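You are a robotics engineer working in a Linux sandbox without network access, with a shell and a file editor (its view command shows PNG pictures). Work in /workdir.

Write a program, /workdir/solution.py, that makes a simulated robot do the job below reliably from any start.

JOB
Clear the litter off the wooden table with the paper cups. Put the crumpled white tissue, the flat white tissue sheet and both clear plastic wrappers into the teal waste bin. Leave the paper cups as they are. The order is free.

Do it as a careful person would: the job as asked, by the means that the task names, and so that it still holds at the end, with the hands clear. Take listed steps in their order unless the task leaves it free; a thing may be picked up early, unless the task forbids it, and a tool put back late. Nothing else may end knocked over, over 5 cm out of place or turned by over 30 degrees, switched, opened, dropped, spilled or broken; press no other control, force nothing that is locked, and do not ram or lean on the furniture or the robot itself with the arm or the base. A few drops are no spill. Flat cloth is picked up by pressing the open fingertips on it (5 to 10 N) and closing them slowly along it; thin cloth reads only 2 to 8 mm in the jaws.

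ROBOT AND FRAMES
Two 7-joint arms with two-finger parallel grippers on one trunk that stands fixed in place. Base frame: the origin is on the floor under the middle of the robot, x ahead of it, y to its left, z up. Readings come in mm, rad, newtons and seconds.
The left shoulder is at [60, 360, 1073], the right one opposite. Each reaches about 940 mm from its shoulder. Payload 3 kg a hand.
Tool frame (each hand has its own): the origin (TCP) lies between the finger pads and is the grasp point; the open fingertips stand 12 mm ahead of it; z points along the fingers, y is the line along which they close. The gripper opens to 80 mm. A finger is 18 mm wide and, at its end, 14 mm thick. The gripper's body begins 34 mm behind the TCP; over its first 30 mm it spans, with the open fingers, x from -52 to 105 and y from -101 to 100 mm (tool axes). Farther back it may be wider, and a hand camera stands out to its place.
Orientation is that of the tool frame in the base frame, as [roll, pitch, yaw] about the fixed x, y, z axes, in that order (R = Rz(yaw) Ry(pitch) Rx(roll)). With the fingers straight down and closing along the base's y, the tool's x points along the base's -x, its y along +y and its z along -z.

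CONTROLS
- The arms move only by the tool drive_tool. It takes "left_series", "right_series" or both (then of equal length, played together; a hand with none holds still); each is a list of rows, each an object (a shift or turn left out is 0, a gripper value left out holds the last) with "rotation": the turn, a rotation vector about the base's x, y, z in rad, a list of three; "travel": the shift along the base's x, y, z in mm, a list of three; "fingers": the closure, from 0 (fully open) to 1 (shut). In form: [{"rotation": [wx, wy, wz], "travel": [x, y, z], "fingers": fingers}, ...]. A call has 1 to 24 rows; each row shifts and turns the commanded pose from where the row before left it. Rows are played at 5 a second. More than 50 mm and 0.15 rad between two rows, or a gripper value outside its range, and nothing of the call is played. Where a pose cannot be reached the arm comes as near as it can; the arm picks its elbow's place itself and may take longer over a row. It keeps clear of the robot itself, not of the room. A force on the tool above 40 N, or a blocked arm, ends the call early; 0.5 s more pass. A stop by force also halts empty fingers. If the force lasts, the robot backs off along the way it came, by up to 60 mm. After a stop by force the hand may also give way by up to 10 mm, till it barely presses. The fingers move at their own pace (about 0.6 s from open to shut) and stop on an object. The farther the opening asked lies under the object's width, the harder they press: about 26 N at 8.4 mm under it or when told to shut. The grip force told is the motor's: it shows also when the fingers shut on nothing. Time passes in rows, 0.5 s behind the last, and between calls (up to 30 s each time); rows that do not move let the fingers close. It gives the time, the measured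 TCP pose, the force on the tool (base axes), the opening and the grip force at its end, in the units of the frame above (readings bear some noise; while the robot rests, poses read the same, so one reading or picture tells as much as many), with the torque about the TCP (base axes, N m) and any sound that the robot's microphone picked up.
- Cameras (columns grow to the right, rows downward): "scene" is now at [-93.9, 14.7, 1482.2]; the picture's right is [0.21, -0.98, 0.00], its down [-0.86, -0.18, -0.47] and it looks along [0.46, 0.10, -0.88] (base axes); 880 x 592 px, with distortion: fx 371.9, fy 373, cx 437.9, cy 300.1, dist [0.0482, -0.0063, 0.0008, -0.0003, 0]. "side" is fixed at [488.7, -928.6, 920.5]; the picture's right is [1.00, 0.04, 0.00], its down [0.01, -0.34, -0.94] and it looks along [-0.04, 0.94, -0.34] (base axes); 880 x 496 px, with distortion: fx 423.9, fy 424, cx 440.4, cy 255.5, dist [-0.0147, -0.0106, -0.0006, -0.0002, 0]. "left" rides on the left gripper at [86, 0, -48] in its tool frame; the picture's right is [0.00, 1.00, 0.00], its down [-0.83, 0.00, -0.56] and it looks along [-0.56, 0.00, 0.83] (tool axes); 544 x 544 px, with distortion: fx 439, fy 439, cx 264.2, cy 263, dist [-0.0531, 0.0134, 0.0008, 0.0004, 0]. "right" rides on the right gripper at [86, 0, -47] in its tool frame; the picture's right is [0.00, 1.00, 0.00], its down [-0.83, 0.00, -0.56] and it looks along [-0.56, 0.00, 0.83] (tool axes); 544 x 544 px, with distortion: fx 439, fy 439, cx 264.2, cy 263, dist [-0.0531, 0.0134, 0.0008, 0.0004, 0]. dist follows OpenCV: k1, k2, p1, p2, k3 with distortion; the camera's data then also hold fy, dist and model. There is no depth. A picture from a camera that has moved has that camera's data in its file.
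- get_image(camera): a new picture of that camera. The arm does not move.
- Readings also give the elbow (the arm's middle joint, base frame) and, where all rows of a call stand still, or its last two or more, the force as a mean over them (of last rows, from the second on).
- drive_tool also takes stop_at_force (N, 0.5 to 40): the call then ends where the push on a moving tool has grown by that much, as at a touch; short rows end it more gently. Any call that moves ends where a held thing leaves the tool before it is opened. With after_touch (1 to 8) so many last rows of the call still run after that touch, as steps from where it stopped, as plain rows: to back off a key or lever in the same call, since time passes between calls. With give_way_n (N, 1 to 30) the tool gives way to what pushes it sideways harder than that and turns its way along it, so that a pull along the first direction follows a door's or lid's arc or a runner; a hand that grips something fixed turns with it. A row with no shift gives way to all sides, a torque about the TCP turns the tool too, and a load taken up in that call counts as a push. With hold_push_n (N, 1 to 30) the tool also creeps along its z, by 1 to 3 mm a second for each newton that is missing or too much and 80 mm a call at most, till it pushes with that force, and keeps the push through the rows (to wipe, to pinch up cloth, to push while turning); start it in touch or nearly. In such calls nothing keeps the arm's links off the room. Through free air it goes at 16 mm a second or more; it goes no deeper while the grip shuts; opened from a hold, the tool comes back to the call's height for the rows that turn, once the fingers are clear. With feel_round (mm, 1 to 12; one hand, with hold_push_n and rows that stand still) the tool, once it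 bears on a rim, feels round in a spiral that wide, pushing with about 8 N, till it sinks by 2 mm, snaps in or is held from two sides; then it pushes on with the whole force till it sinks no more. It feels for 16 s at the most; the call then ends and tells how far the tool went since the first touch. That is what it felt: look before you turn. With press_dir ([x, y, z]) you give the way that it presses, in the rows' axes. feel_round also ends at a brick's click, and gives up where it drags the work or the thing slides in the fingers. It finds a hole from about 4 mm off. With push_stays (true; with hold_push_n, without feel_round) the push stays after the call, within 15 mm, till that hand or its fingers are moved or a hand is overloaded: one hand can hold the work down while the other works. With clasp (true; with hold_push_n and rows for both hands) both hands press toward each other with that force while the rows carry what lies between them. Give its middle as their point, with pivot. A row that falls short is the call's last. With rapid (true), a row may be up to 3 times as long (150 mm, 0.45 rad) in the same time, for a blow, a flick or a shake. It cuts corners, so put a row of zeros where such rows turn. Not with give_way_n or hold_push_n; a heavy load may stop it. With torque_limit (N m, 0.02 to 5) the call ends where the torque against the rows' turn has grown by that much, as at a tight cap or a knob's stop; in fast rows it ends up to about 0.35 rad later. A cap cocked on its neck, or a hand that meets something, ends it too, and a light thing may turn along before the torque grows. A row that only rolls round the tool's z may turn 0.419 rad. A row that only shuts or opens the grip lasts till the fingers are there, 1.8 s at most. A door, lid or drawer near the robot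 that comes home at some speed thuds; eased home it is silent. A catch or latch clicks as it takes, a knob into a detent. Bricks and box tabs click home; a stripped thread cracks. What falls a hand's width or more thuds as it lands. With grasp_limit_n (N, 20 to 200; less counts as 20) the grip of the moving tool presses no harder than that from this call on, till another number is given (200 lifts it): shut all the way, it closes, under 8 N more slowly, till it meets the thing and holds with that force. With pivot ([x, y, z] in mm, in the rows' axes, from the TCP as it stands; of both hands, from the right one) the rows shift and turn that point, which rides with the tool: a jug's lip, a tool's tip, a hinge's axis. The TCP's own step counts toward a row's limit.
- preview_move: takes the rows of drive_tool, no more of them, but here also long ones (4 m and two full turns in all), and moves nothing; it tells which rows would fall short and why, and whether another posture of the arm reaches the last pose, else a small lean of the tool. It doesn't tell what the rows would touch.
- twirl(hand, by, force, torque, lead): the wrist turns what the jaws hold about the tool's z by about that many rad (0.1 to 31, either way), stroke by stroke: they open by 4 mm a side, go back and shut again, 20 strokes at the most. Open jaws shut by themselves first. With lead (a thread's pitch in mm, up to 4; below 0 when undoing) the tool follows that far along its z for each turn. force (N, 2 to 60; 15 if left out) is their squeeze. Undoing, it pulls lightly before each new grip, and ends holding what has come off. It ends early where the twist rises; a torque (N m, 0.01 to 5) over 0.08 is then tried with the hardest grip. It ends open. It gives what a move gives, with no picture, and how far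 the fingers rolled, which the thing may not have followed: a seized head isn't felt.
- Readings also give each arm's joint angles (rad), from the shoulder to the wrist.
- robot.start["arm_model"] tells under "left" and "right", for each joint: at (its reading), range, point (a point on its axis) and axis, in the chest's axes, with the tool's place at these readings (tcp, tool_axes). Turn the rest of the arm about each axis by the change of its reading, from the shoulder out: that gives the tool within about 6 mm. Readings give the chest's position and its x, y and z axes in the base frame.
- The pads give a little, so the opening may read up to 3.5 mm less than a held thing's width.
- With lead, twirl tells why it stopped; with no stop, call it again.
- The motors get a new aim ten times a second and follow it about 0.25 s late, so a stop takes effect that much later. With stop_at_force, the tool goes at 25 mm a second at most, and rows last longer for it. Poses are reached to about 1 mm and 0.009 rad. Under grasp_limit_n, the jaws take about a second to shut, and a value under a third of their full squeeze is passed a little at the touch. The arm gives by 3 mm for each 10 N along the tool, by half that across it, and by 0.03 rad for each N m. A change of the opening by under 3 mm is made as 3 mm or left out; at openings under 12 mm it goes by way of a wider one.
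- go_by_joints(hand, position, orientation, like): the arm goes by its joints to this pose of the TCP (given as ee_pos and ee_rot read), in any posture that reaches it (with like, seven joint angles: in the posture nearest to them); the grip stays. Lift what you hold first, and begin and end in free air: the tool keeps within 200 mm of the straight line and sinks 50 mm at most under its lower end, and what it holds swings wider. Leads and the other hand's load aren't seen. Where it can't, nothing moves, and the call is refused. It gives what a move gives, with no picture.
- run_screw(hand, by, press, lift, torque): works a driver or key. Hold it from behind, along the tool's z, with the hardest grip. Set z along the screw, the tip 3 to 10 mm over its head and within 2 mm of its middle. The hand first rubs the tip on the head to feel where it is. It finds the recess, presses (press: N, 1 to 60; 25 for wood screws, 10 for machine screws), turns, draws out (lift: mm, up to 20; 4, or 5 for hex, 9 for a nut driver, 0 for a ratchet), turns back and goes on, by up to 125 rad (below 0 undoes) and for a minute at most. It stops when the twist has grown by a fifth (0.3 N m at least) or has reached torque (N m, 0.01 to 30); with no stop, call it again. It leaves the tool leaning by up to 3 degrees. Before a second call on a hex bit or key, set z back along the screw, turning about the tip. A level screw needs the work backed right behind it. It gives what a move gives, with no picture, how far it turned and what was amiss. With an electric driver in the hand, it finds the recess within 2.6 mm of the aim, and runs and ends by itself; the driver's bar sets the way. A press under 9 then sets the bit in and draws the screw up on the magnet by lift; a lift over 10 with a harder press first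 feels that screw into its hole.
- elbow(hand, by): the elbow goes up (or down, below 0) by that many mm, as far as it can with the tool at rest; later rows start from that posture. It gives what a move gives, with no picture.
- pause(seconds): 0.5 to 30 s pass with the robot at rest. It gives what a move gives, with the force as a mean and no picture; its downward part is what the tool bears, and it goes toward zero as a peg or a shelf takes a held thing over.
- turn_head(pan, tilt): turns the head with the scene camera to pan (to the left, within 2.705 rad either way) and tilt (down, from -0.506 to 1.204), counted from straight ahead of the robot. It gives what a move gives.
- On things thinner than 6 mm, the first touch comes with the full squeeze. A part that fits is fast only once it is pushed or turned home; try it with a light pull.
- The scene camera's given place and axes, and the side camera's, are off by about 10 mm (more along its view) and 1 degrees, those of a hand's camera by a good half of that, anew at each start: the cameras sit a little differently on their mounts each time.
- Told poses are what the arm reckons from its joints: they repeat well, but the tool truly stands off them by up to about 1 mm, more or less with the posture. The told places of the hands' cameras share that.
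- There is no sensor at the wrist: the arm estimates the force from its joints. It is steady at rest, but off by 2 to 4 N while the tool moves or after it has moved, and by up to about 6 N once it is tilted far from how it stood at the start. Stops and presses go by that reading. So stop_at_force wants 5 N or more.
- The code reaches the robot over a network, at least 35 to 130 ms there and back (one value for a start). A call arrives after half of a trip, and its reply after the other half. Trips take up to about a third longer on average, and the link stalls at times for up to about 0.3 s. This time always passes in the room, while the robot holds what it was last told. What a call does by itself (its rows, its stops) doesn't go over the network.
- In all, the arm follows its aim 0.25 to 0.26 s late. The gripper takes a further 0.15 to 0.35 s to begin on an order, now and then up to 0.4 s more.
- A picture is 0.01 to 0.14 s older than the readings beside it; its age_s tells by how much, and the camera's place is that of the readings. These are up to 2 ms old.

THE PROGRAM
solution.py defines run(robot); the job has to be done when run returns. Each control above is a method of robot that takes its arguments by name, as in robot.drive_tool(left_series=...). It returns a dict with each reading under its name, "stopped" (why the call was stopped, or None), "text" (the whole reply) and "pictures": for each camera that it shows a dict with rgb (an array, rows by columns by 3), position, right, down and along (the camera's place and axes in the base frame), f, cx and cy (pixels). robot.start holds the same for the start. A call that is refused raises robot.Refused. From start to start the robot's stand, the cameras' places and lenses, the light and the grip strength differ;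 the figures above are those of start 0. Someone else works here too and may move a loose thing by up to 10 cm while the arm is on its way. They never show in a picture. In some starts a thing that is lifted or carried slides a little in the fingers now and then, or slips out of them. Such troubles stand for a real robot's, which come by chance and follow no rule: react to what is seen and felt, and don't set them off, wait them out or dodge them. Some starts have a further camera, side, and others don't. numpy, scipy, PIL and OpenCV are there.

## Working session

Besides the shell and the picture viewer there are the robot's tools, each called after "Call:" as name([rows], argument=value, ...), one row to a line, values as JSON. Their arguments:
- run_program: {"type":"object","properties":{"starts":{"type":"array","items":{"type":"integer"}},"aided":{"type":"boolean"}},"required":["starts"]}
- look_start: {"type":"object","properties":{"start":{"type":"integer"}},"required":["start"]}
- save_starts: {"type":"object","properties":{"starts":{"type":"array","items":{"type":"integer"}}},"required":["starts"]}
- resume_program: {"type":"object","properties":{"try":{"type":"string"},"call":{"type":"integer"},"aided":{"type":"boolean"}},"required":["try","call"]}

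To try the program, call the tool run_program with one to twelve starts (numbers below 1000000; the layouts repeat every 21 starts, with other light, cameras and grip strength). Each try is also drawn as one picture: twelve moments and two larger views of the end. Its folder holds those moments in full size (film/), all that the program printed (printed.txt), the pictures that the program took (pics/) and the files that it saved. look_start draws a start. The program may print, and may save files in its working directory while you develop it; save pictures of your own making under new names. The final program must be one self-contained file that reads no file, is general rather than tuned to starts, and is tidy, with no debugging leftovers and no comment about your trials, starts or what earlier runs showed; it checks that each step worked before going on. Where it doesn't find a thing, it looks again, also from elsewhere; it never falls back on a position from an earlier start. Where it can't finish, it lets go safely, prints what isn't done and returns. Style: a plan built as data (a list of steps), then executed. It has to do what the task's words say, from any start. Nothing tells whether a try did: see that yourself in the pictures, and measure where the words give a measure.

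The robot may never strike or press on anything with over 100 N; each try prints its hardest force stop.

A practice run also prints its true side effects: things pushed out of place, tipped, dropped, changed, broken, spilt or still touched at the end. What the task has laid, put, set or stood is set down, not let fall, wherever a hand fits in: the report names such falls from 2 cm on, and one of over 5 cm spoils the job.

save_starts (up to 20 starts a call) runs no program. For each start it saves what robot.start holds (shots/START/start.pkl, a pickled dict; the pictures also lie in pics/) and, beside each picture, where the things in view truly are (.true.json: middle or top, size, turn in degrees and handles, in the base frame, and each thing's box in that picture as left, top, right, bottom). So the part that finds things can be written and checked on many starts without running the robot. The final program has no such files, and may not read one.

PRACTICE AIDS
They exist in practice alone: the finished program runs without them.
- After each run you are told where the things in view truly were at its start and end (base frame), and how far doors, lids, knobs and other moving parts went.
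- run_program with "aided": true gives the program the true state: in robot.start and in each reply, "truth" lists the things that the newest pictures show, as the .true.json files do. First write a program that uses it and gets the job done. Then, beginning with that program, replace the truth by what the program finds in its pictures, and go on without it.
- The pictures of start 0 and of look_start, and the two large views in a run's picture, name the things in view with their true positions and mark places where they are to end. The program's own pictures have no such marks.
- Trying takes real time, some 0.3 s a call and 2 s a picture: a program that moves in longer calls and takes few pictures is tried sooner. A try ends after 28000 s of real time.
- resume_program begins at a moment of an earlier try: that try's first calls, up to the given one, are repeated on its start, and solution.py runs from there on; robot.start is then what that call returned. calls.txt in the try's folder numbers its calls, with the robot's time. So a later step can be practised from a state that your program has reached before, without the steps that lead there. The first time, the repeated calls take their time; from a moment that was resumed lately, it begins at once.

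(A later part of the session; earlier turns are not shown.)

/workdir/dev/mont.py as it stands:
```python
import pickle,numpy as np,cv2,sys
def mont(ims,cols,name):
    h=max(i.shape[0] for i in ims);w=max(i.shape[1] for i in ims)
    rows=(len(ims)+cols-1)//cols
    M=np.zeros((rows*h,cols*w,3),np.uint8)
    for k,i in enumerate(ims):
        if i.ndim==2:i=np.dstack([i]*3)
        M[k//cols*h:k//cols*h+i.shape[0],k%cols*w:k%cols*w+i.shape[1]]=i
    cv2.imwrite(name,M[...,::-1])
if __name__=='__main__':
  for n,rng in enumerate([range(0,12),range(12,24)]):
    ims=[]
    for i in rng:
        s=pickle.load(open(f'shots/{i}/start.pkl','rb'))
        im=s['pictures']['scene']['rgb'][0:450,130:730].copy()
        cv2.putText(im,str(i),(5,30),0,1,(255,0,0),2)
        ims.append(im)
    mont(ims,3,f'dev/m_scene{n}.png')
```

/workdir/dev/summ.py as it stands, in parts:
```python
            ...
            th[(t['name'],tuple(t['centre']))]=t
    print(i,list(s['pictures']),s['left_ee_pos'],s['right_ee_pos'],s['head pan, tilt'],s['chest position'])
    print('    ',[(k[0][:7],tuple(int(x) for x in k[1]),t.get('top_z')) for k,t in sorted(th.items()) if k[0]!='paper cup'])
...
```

View /workdir/dev/m_scene0.png

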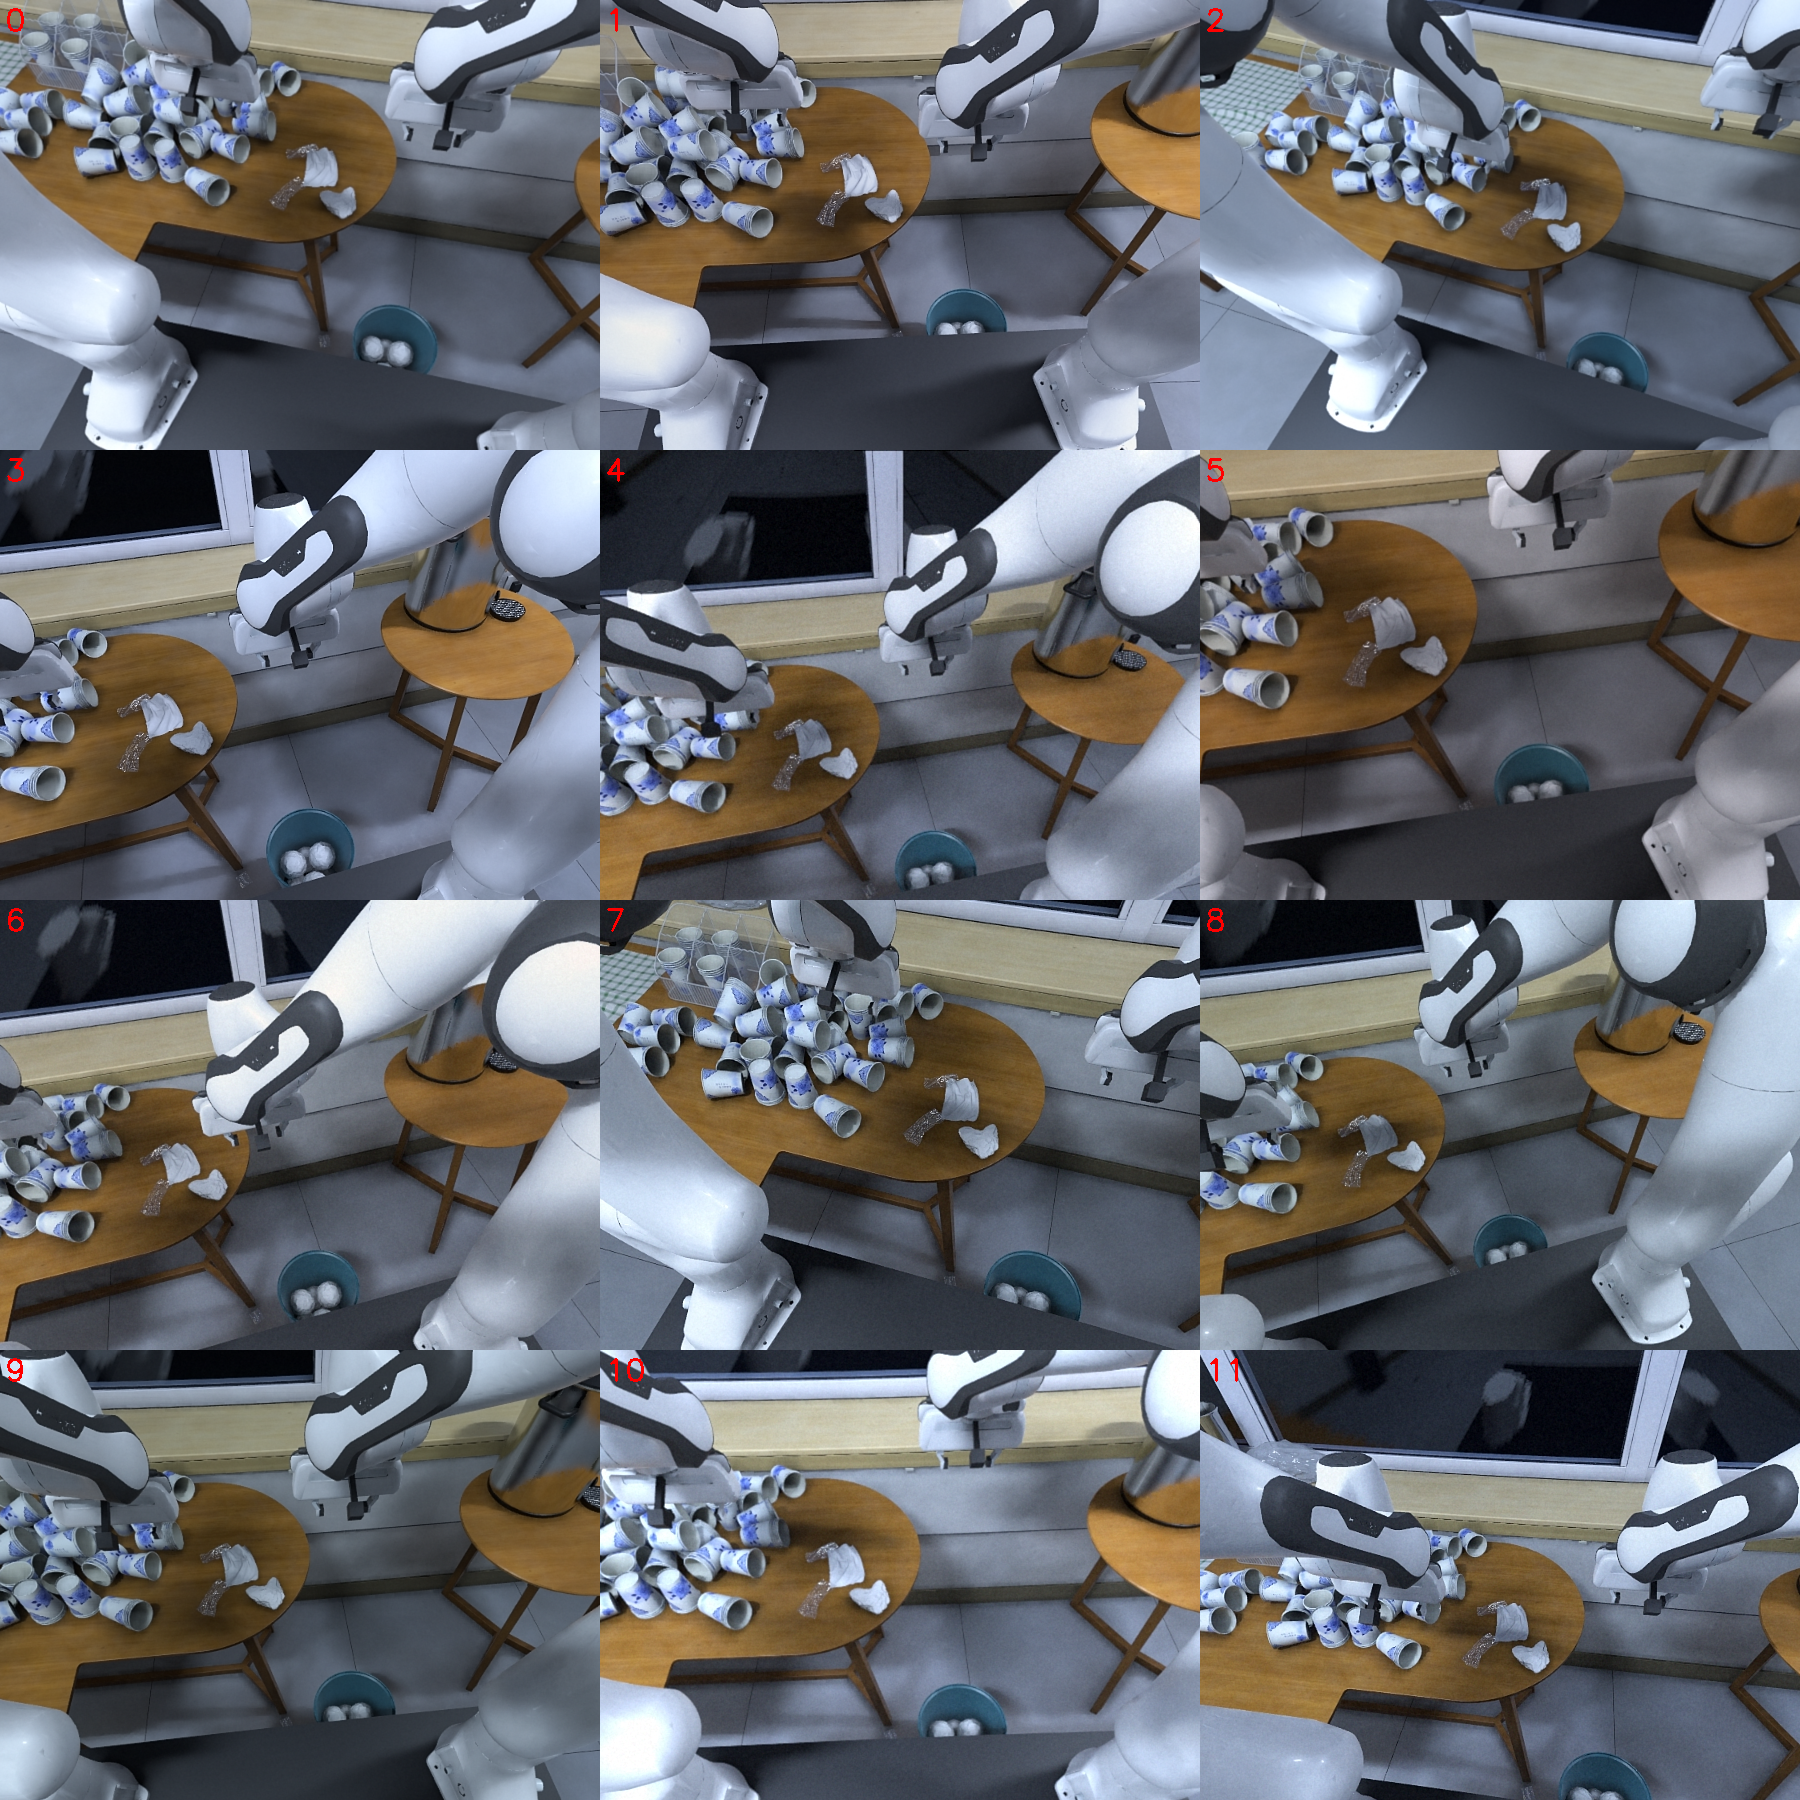

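View /workdir/dev/m_scene1.png

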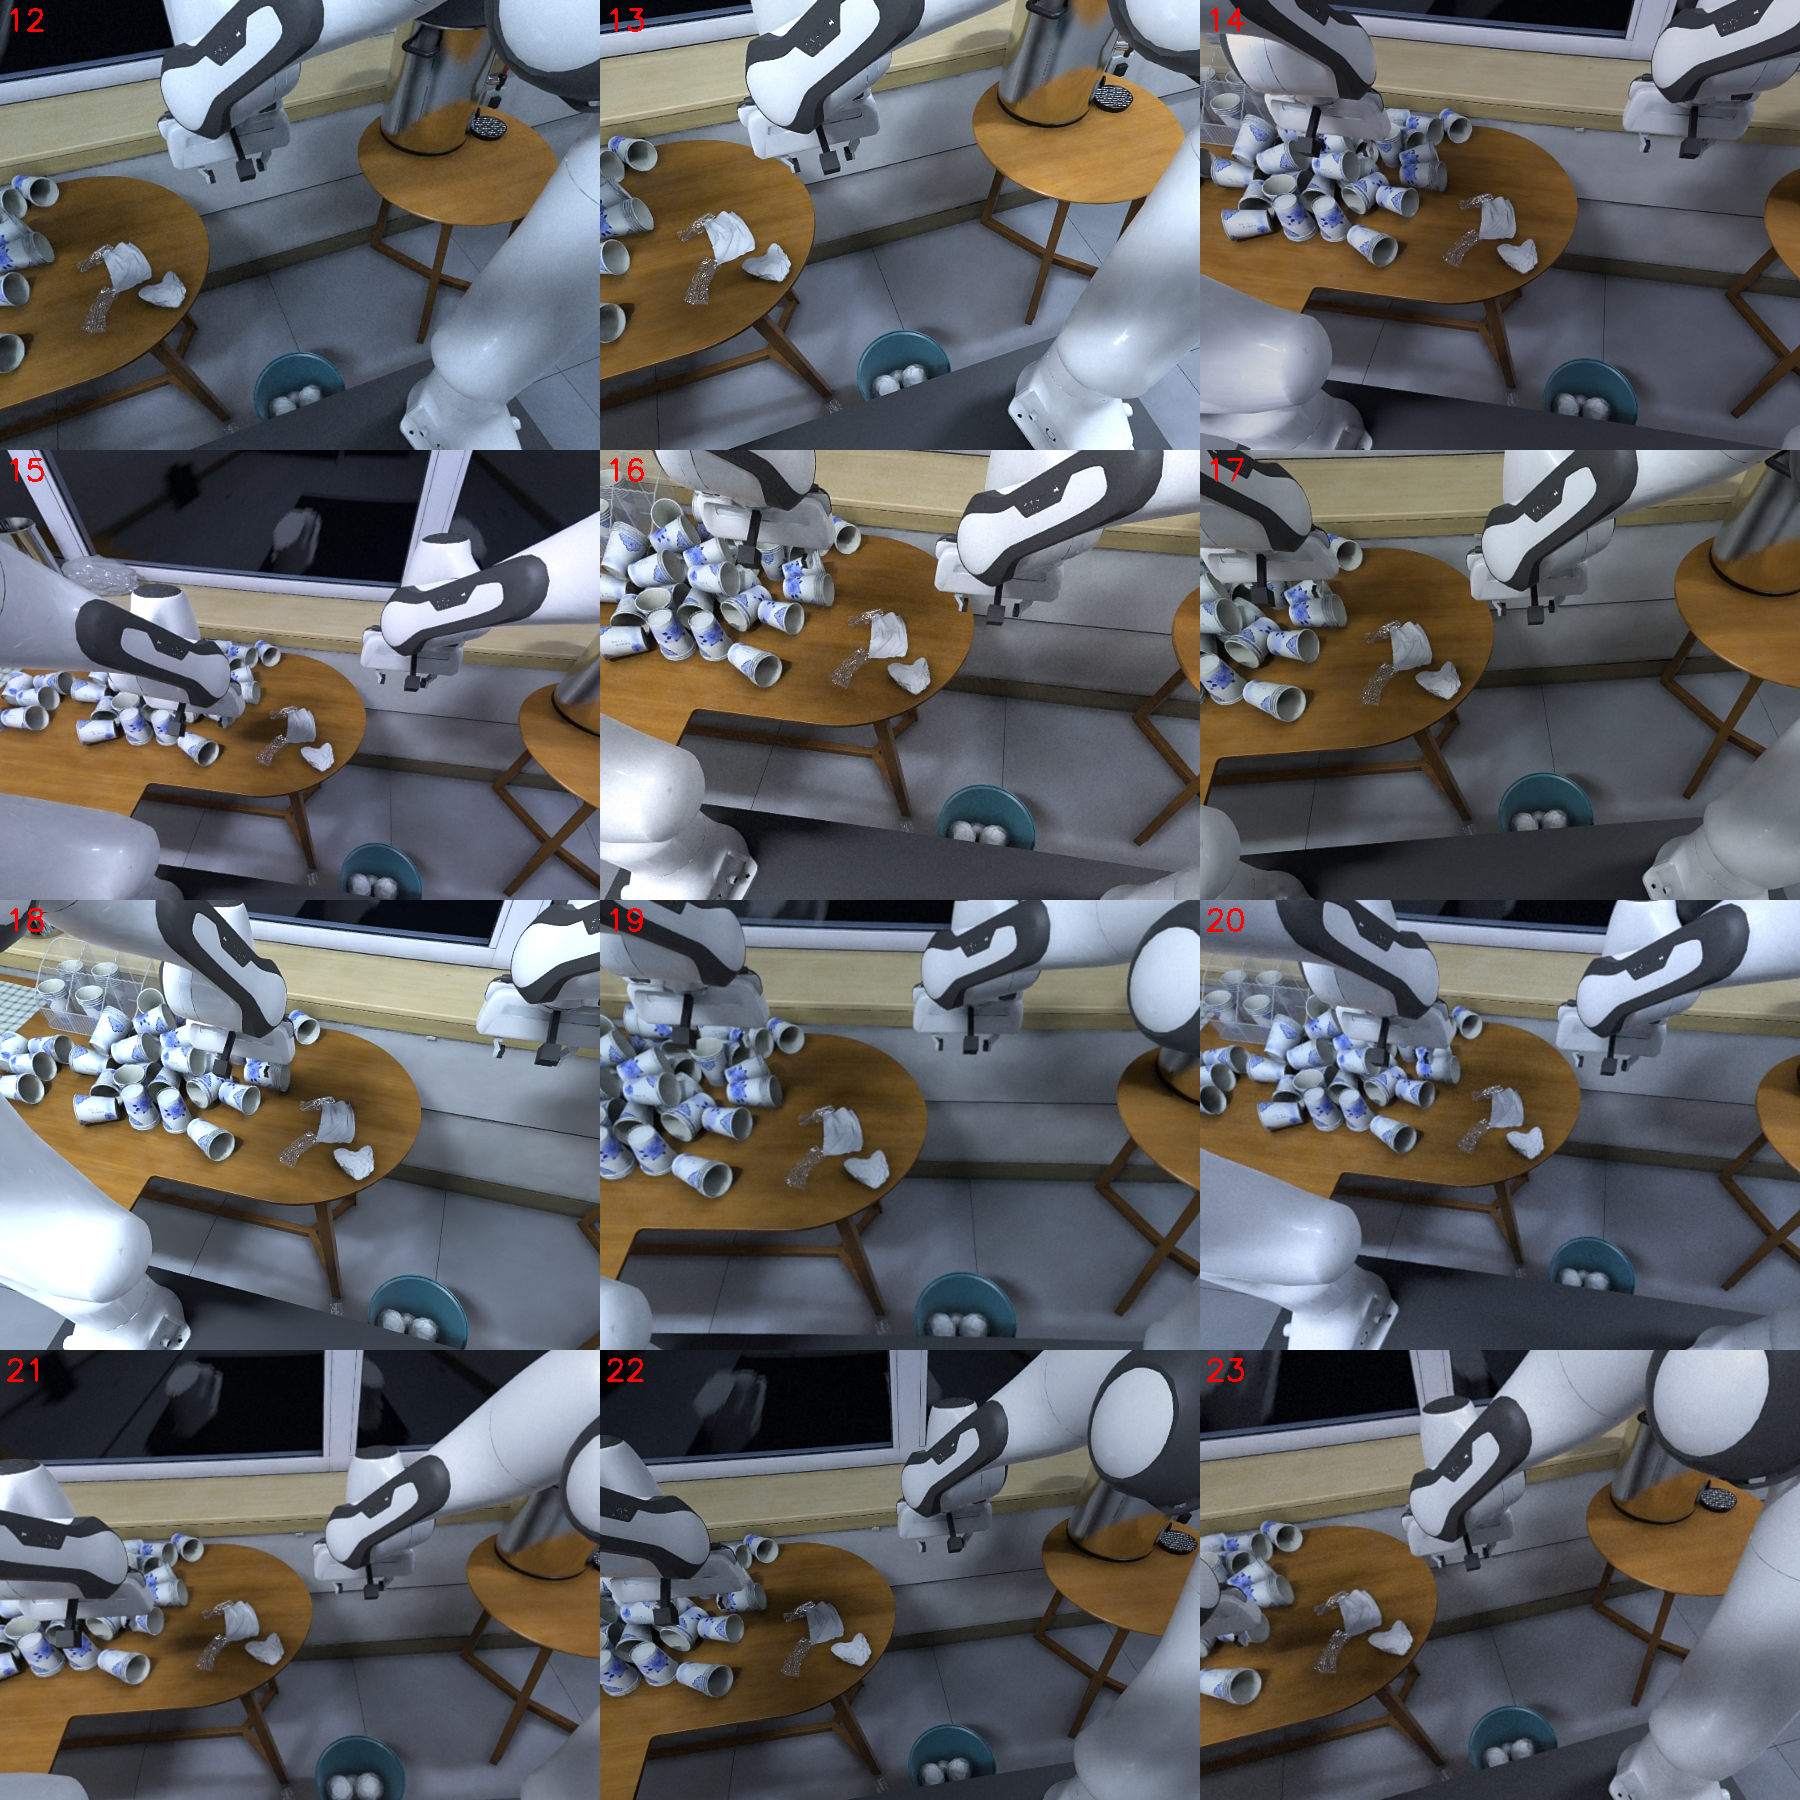

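```bash
cd /workdir; cat > dev/geo.py <<'E'
import pickle,numpy as np,cv2,json
def K(p): return np.array([[p['f'],0,p['cx']],[0,p.get('fy',p['f']),p['cy']],[0,0,1.]])
def Rm(p): return np.array([p['right'],p['down'],p['along']],float)
def proj(p,P):
    P=np.asarray(P,float).reshape(-1,3)
    c=(P-np.asarray(p['position']))@Rm(p).T
    x=c[:,0]/c[:,2];y=c[:,1]/c[:,2];k1,k2,p1,p2,k3=p['dist'];r=x*x+y*y
    g=1+k1*r+k2*r*r+k3*r**3
    xd=x*g+2*p1*x*y+p2*(r+2*x*x);yd=y*g+p1*(r+2*y*y)+2*p2*x*y
    return np.stack([xd*p['f']+p['cx'],yd*p['fy']+p['cy']],1)
def back(p,uv,z):
    n=cv2.undistortPoints(np.asarray(uv,float).reshape(-1,1,2),K(p),np.asarray(p['dist'],float)).reshape(-1,2)
    d=np.c_[n,np.ones(len(n))]@Rm(p);o=np.asarray(p['position'])
    return o+d*((z-o[2])/d[:,2])[:,None]
def ortho(p,z,x0,x1,y0,y1,s=1.):
    xs=np.arange(x1,x0,-s);ys=np.arange(y1,y0,-s)
    X,Y=np.meshgrid(xs,ys,indexing='ij')
    uv=proj(p,np.stack([X,Y,np.full_like(X,z)],-1)).reshape(X.shape+(2,)).astype(np.float32)
    return cv2.remap(p['rgb'],uv[...,0],uv[...,1],cv2.INTER_LINEAR)
def grid(im,x0,x1,y0,y1,s=1.,step=100):
    im=im.copy()
    for x in range(int(np.ceil(x0/step))*step,int(x1),step):
        r=int((x1-x)/s);cv2.line(im,(0,r),(im.shape[1],r),(255,255,0),1);cv2.putText(im,str(x),(0,r-2),0,.4,(255,255,0))
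    for y in range(int(np.ceil(y0/step))*step,int(y1),step):
        c=int((y1-y)/s);cv2.line(im,(c,0),(c,im.shape[0]),(255,255,0),1);cv2.putText(im,str(y),(c,12),0,.4,(255,255,0))
    return im
E
cd dev; python3 -c "
from geo import *
s=pickle.load(open('../shots/0/start.pkl','rb'));p=s['pictures']['scene']
print(back(p,[[142,502],[290,320],[690,400],[765,591]],740))
b=(-200,1100,-800,800)
cv2.imwrite('o.png',grid(ortho(p,710,*b,1.5),*b,1.5)[...,::-1])
"
```

```text
[[-189.13112126  510.14505088  740.        ]
 [ 180.89372596  402.80065574  740.        ]
 [ 182.0066427  -427.49939142  740.        ]
 [ -96.39082874 -501.37984819  740.        ]]
```

View /workdir/dev/o.png

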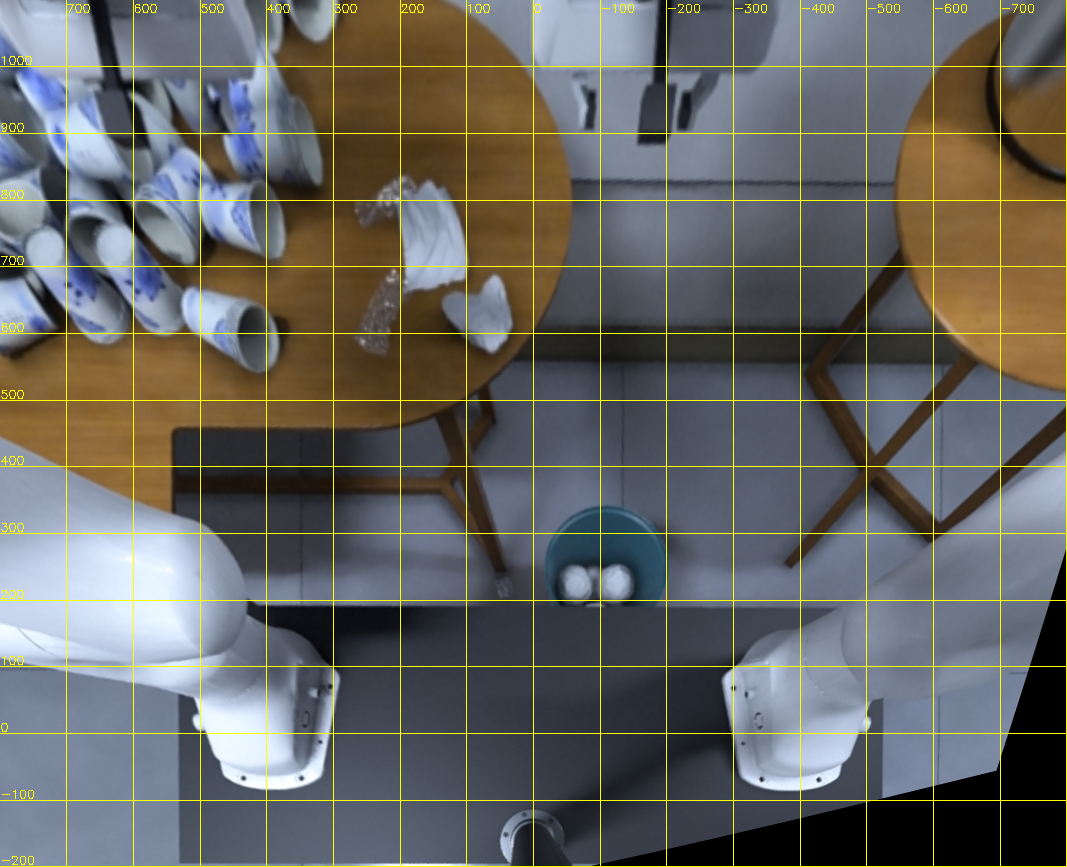

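```bash
cd /workdir; cat > dev/lib.py <<'E'
import numpy as np, pickle, cv2
from scipy.spatial.transform import Rotation as Rot
def down(yaw=0., tilt=(0,0,0)):
    return Rot.from_rotvec(tilt)*Rot.from_euler('z',yaw)*Rot.from_matrix(np.diag([-1.,1,-1]))
class B:
    def __init__(s,robot):
        s.r=robot; s.st=robot.start; s.n=0
    def pose(s,h): return np.array(s.st[h+'_ee_pos']),Rot.from_euler('xyz',s.st[h+'_ee_rot'])
    def rows(s,h,p,R=None,step=40.,turn=.12,f=None):
        p0,R0=s.pose(h); d=np.asarray(p,float)-p0
        w=(R*R0.inv()).as_rotvec() if R is not None else np.zeros(3)
        n=max(1,int(np.ceil(np.linalg.norm(d)/step)),int(np.ceil(np.linalg.norm(w)/turn)))
        row={'travel':(d/n).tolist(),'rotation':(w/n).tolist()}
        if f is not None: row['fingers']=f
        return [dict(row) for _ in range(n)]
    def drive(s,h,rows,**k):
        for i in range(0,len(rows),24):
            s.st=s.r.drive_tool(**{h+'_series':rows[i:i+24]},**k)
            t=s.st
            print(h,'t',t['clock'],t[h+'_ee_pos'],t[h+'_ee_rot'],'F',t[h+'_wrist_force'],'w',t[h+'_gripper_width'],t[h+'_grip_force'],'q',t[h+'_joint angles'],t['stopped'],list(t.get('pictures',{})))
            if t['stopped']: break
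        return s.st
    def move(s,h,p,R=None,step=40.,f=None,**k): return s.drive(h,s.rows(h,p,R,step,f=f),**k)
    def pic(s,cam,name=None):
        r=s.r.get_image(camera=cam); p=r['pictures'][cam]
        s.n+=1
        q=dict(p); q['truth']=r.get('truth'); q['state']={k:v for k,v in s.st.items() if k not in('pictures','truth','arm_model')}
        pickle.dump(q,open(f'p{s.n:03d}_{cam}_{name}.pkl','wb'))
        return r
E
cat dev/lib.py > solution.py; cat >> solution.py <<'E'
def run(robot):
    b=B(robot)
    r=b.move('right',[400,-330,950],down(0))
    print(r['text']); print([k for k in r])
    r=b.pic('right','bin'); print(r['text']); print([k for k in r])
    b.move('left',[620,150,980],down(0)); b.pic('left','a')
    b.move('left',[680,150,900],down(0)); b.pic('left','b')
    b.move('left',[600,200,830],down(0)); b.pic('left','c')
    b.move('left',[620,150,980],down(0))
    for h in ['left','right']:
        p0,R0=b.pose(h)
        rows=[{'travel':(np.array([395,-172,850])-p0).tolist()}]+[{'travel':[0,0,-30]}]*22
        if h=='right':
            print(robot.preview_move(**{h+'_series':rows})['text'])
    b.move('right',[380,-172,800],down(0)); b.pic('right','bin2')
    b.move('right',[380,-172,600],down(0)); b.pic('right','bin3'); b.pic('side'); b.pic('scene')
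    b.move('right',[380,-172,900],down(0))
    b.move('right',[400,-560,1000],down(0))
    p0,R0=b.pose('left')
    rows=[{'travel':(np.array([395,-172,850])-p0).tolist()}]+[{'travel':[0,0,-30]}]*22
    print(robot.preview_move(left_series=rows)['text'])
    b.move('left',[380,-172,900],down(0))
    b.move('left',[380,-172,600],down(0)); b.pic('left','bin3'); b.pic('side'); b.pic('scene')
    b.move('left',[380,-172,900],down(0))
E
```

```text
(no output)
```

Call:
run_program(starts=[0], aided=true)

```text
start 0: the program ran to its end; ended at 25 s after 25 calls; force stops 0; side effects: none; picture: runs/003_start0/film.png
truly, at the start (base frame, mm): crumpled tissue middle [578.0, 73.0, 726.0]; teal waste bin middle [395.0, -172.0, 165.0], turned -90.0 degrees; clear plastic wrapper middle [591.0, 212.0, 715.0], its own corners [[547.0, 254.0, 724.0], [530.0, 212.0, 711.0], [628.0, 163.0, 718.0], [652.0, 202.0, 716.0]], 79% lying open; tissue sheet middle [701.0, 145.0, 714.0], its own corners [[626.0, 180.0, 711.0], [643.0, 95.0, 722.0], [771.0, 131.0, 720.0], [760.0, 198.0, 710.0]], 90% lying open; clear plastic wrapper middle [745.0, 210.0, 719.0], its own corners [[737.0, 253.0, 726.0], [704.0, 238.0, 725.0], [750.0, 160.0, 722.0], [771.0, 176.0, 713.0]], 73% lying open; paper cup middle [543.0, 414.0, 743.0], turned 153.0 degrees; paper cup middle [545.0, 418.0, 742.0], turned 153.0 degrees; paper cup middle [548.0, 423.0, 742.0], turned 153.0 degrees; paper cup middle [551.0, 428.0, 741.0], turned 153.0 degrees; paper cup middle [696.0, 404.0, 741.0], turned -22.0 degrees; paper cup middle [598.0, 532.0, 758.0], turned -56.0 degrees; paper cup middle [598.0, 532.0, 753.0], turned -56.0 degrees; paper cup middle [705.0, 488.0, 742.0],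 turned -117.0 degrees; paper cup middle [713.0, 484.0, 742.0], turned 80.0 degrees; paper cup middle [721.0, 481.0, 741.0], turned -145.0 degrees; paper cup middle [730.0, 554.0, 795.0], turned -175.0 degrees
truly, at the end (base frame, mm): crumpled tissue middle [578.0, 73.0, 726.0]; teal waste bin middle [395.0, -172.0, 165.0], turned -90.0 degrees; clear plastic wrapper middle [591.0, 212.0, 715.0], its own corners [[547.0, 254.0, 724.0], [530.0, 212.0, 711.0], [628.0, 163.0, 718.0], [652.0, 202.0, 716.0]], 79% lying open; tissue sheet middle [701.0, 145.0, 714.0], its own corners [[626.0, 180.0, 711.0], [643.0, 95.0, 722.0], [771.0, 131.0, 720.0], [760.0, 198.0, 710.0]], 90% lying open; clear plastic wrapper middle [745.0, 210.0, 719.0], its own corners [[737.0, 253.0, 726.0], [704.0, 238.0, 725.0], [750.0, 160.0, 722.0], [771.0, 176.0, 713.0]], 73% lying open
ext', 'clock', 'left_ee_pos', 'left_ee_rot', 'left_wrist_force', 'left_torque', 'left_gripper_width', 'left_grip_force', 'left_joint angles', 'left_elbow', 'right_ee_pos', 'right_ee_rot', 'right_wrist_force', 'right_torque', 'right_gripper_width', 'right_grip_force', 'right_joint angles', 'right_elbow', "right joints allow a turn about the tool's z of", 'chest position', 'chest axes', 'head pan, tilt', 'truth', 'pictures']
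taken
['stopped', 'text', 'taken', 'truth', 'pictures']
left t 4.1 [619.2, 149.0, 980.2] [3.138, -0.002, -3.14] F [-1.0, 0.2, -0.3] w 80.0 0.0 q [0.244, 0.248, 0.122, 1.988, -0.042, 0.909, 0.391] None []
left t 5.4 [680.8, 150.9, 900.3] [-3.138, 0.003, 3.14] F [0.2, -0.2, 0.8] w 80.0 0.0 q [0.234, 0.52, 0.099, 1.798, -0.065, 0.824, 0.363] None []
left t 6.7 [599.4, 200.0, 829.8] [-3.141, -0.002, 3.14] F [-0.1, -1.2, -0.7] w 80.0 0.0 q [0.199, 0.436, 0.086, 2.169, -0.072, 0.539, 0.335] None []
left t 8.2 [620.7, 150.7, 980.4] [3.138, 0.0, -3.142] F [-0.1, -0.7, -0.5] w 80.0 0.0 q [0.241, 0.25, 0.124, 1.986, -0.042, 0.909, 0.387] None []
right hand would fall short: row 18, 19, 20, 21, 22, 23 (row 18: joint 2 at its end (1 is at the shoulder); short by 4.0 mm and 0.0 rad; no clear posture reaches the last pose from here)
right t 10.1 [380.0, -172.5, 799.9] [-3.14, 0.002, 3.141] F [1.5, -0.4, 0.9] w 80.0 0.0 q [0.431, 0.171, 0.079, 2.796, -0.087, 0.176, 0.595] None []
right t 11.9 [379.4, -171.7, 600.2] [-3.141, 0.0, 3.141] F [1.1, -0.1, 1.4] w 80.0 0.1 q [0.546, 0.918, -0.035, 2.48, -0.113, -0.258, 0.634] None []
right t 14.4 [381.2, -171.8, 899.9] [3.14, -0.002, -3.14] F [0.0, 0.3, -0.7] w 80.0 0.0 q [0.401, -0.192, 0.138, 2.81, 0.058, 0.522, 0.487] None []
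right t 17.2 [399.0, -560.7, 1000.8] [3.138, -0.002, -3.14] F [-0.1, 1.4, 1.1] w 80.0 0.1 q [-0.063, -0.412, -0.478, 2.649, -0.239, 0.881, -0.354] None []
left hand would fall short: row 16, 17, 18, 19, 20, 21, 22, 23 (row 16: joint 2 at its end (1 is at the shoulder); short by 27.0 mm and 0.0 rad; no clear posture reaches the last pose from here)
left t 20.1 [380.5, -171.6, 899.6] [-3.14, 0.003, -3.14] F [-0.3, 0.4, 1.3] w 80.0 0.0 q [0.74, 0.45, 0.307, 1.941, -0.192, 0.775, 1.155] None []
left t 22.3 [380.2, -173.1, 599.4] [3.141, -0.005, -3.141] F [-0.7, -0.1, 1.4] w 80.0 0.0 q [0.88, 1.133, 0.133, 1.646, -0.312, 0.386, 1.229] None []
left t 24.9 [379.8, -171.8, 900.9] [3.141, -0.002, -3.14] F [-0.4, -0.4, -0.7] w 80.0 0.1 q [0.744, 0.447, 0.302, 1.943, -0.182, 0.78, 1.148] None []
```

```bash
cd /workdir; ls runs/003_start0 runs/003_start0/*/ ; head -c 2500 runs/003_start0/printed.txt; cat runs/003_start0/calls.txt | cut -c1-200 | head; cd dev; cat > showp.py <<'E'
import sys,glob,pickle,cv2
from mont import mont
ims=[]
for f in sorted(glob.glob(sys.argv[1])):
    p=pickle.load(open(f,'rb'));im=p['rgb'].copy();cv2.putText(im,f.split('/')[-1][:-4],(5,20),0,.6,(255,0,0),2);ims.append(im)
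mont(ims,int(sys.argv[2]),'o.png')
E
python3 showp.py '../runs/003_start0/p*_[lr]*.pkl' 3
```

```text
runs/003_start0:
calls.txt
film
film.png
p001_right_bin.pkl
p002_left_a.pkl
p003_left_b.pkl
p004_left_c.pkl
p005_right_bin2.pkl
p006_right_bin3.pkl
p007_side_None.pkl
p008_scene_None.pkl
p009_left_bin3.pkl
p010_side_None.pkl
p011_scene_None.pkl
pics
printed.txt
solution.py

runs/003_start0/film/:
00_0s.png
01_5s.png
02_5s.png
03_12s.png
04_12s.png
05_12s.png
06_17s.png
07_17s.png
08_22s.png
09_23s.png
10_23s.png
11_25s.png

runs/003_start0/pics/:
000_left.json
000_left.png
000_right.json
000_right.png
000_scene.json
000_scene.png
000_side.json
000_side.png
002_right.json
002_right.png
004_left.json
004_left.png
007_left.json
007_left.png
009_left.json
009_left.png
013_right.json
013_right.png
016_right.json
016_right.png
017_side.json
017_side.png
018_scene.json
018_scene.png
026_left.json
026_left.png
027_side.json
027_side.png
028_scene.json
028_scene.png
right t 2.2 [400.0, -329.3, 949.9] [3.138, 0.003, -3.14] F [1.5, 0.6, 0.1] w 80.0 0.1 q [0.195, -0.445, -0.122, 2.873, -0.075, 0.709, 0.141] None []
clock: 2.2
left_ee_pos: [562.2, 353.4, 953.6]
left_ee_rot: [3.14, 0.0, -3.142]
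left_wrist_force: [-0.5, 0.0, -0.5]
left_torque: [-0.13, 0.0, -0.16]
left_gripper_width: 80.0
left_grip_force: 0.1
left_joint angles: [0.042, 0.031, -0.028, 2.361, 0.0, 0.749, 0.014]
left_elbow: [153.2, 357.9, 1386.2]
right_ee_pos: [400.0, -329.3, 949.9]
right_ee_rot: [3.138, 0.003, -3.14]
right_wrist_force: [1.5, 0.6, 0.1]
right_torque: [0.0, 0.32, -0.06]
right_gripper_width: 80.0
right_grip_force: 0.1
right_joint angles: [0.195, -0.445, -0.122, 2.873, -0.075, 0.709, 0.141]
right_elbow: [1.0, -381.9, 1392.9]
right joints allow a turn about the tool's z of: [2.793, -4.538]
chest position: [0.1, 0.1, 1073.1]
chest axes: [[1.0, -0.0001, -0.0001], [0.0001, 1.0, -0.0001], [0.0001, 0.0001, 1.0]]
head pan, tilt: [0.208, 1.079]
['stopped', 'text', 'clock', 'left_ee_pos', 'left_ee_rot', 'left_wrist_force', 'left_torque', 'left_gripper_width', 'left_grip_force', 'left_joint angles', 'left_elbow', 'right_ee_pos', 'right_ee_rot', 'right_wrist_force', 'right_torque', 'right_gripper_width', 'right_grip_force', 'right_joint angles', 'right_elbow', "right joints allow a turn about the tool's z of", 'chest position', 'chest axes', 'head pan, tilt', 'truth', 'pictures']
taken
['stopped', 'text', 'taken', 'truth', 'pictures']
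left t 4.1 [619.2, 149.0, 980.2] [3.138, -0.002, -3.14] F [-1.0, 0.2, -0.3] w 80.0 0.0 q [0.244, 0.248, 0.122, 1.988, -0.042, 0.909, 0.391] None []
left t 5.4 [680.8, 150.9, 900.3] [-3.138, 0.003, 3.14] F [0.2, -0.2, 0.8] w 80.0 0.0 q [0.234, 0.52, 0.099, 1.798, -0.065, 0.824, 0.363] None []
left t 6.7 [599.4, 200.0, 829.8] [-3.141, -0.002, 3.14] F [-0.1, -1.2, -0.7] w 80.0 0.0 q [0.199, 0.436, 0.086, 2.169, -0.072, 0.539, 0.335] None []
left t 8.2 [620.7, 150.7, 980.4] [3.138, 0.0, -3.142] F [-0.1, -0.7, -0.5] w 80.0 0.0 q [0.241, 0.25, 0.124, 1.986, -0.042, 0.909, 0.387] None []
right hand would fall short: row 18, 19, 20, 21, 22, 23 (row 18: joint 2 at its end (1 is at the shoulder); short by 4.0 mm and 0.0 rad; no clear posture reaches the last pose from here)
right t 10.1 [380.0, -172.5, 799.9] [-3.14, 0.002, 3.141] F [1.5, -0.4, 0.9] w 80.0 0.0 q [0.431, 0.171, 0.079, 2.796, -0.087, 0.176, 0.595] None []
right t 11.9 [379.4, -171.7, 600.2] [-3.141, 0.0, 3.141] F [1.1, -0.1, 1.4] w 80.0 0.1 q [0.546, 0.918, -0.035, 2.48, -01 2.2 s drive_tool
2 2.3 s get_image
3 4.1 s drive_tool
4 4.2 s get_image
5 5.4 s drive_tool
6 5.5 s get_image
7 6.7 s drive_tool
8 6.8 s get_image
9 8.2 s drive_tool
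10 8.3 s preview_move
```

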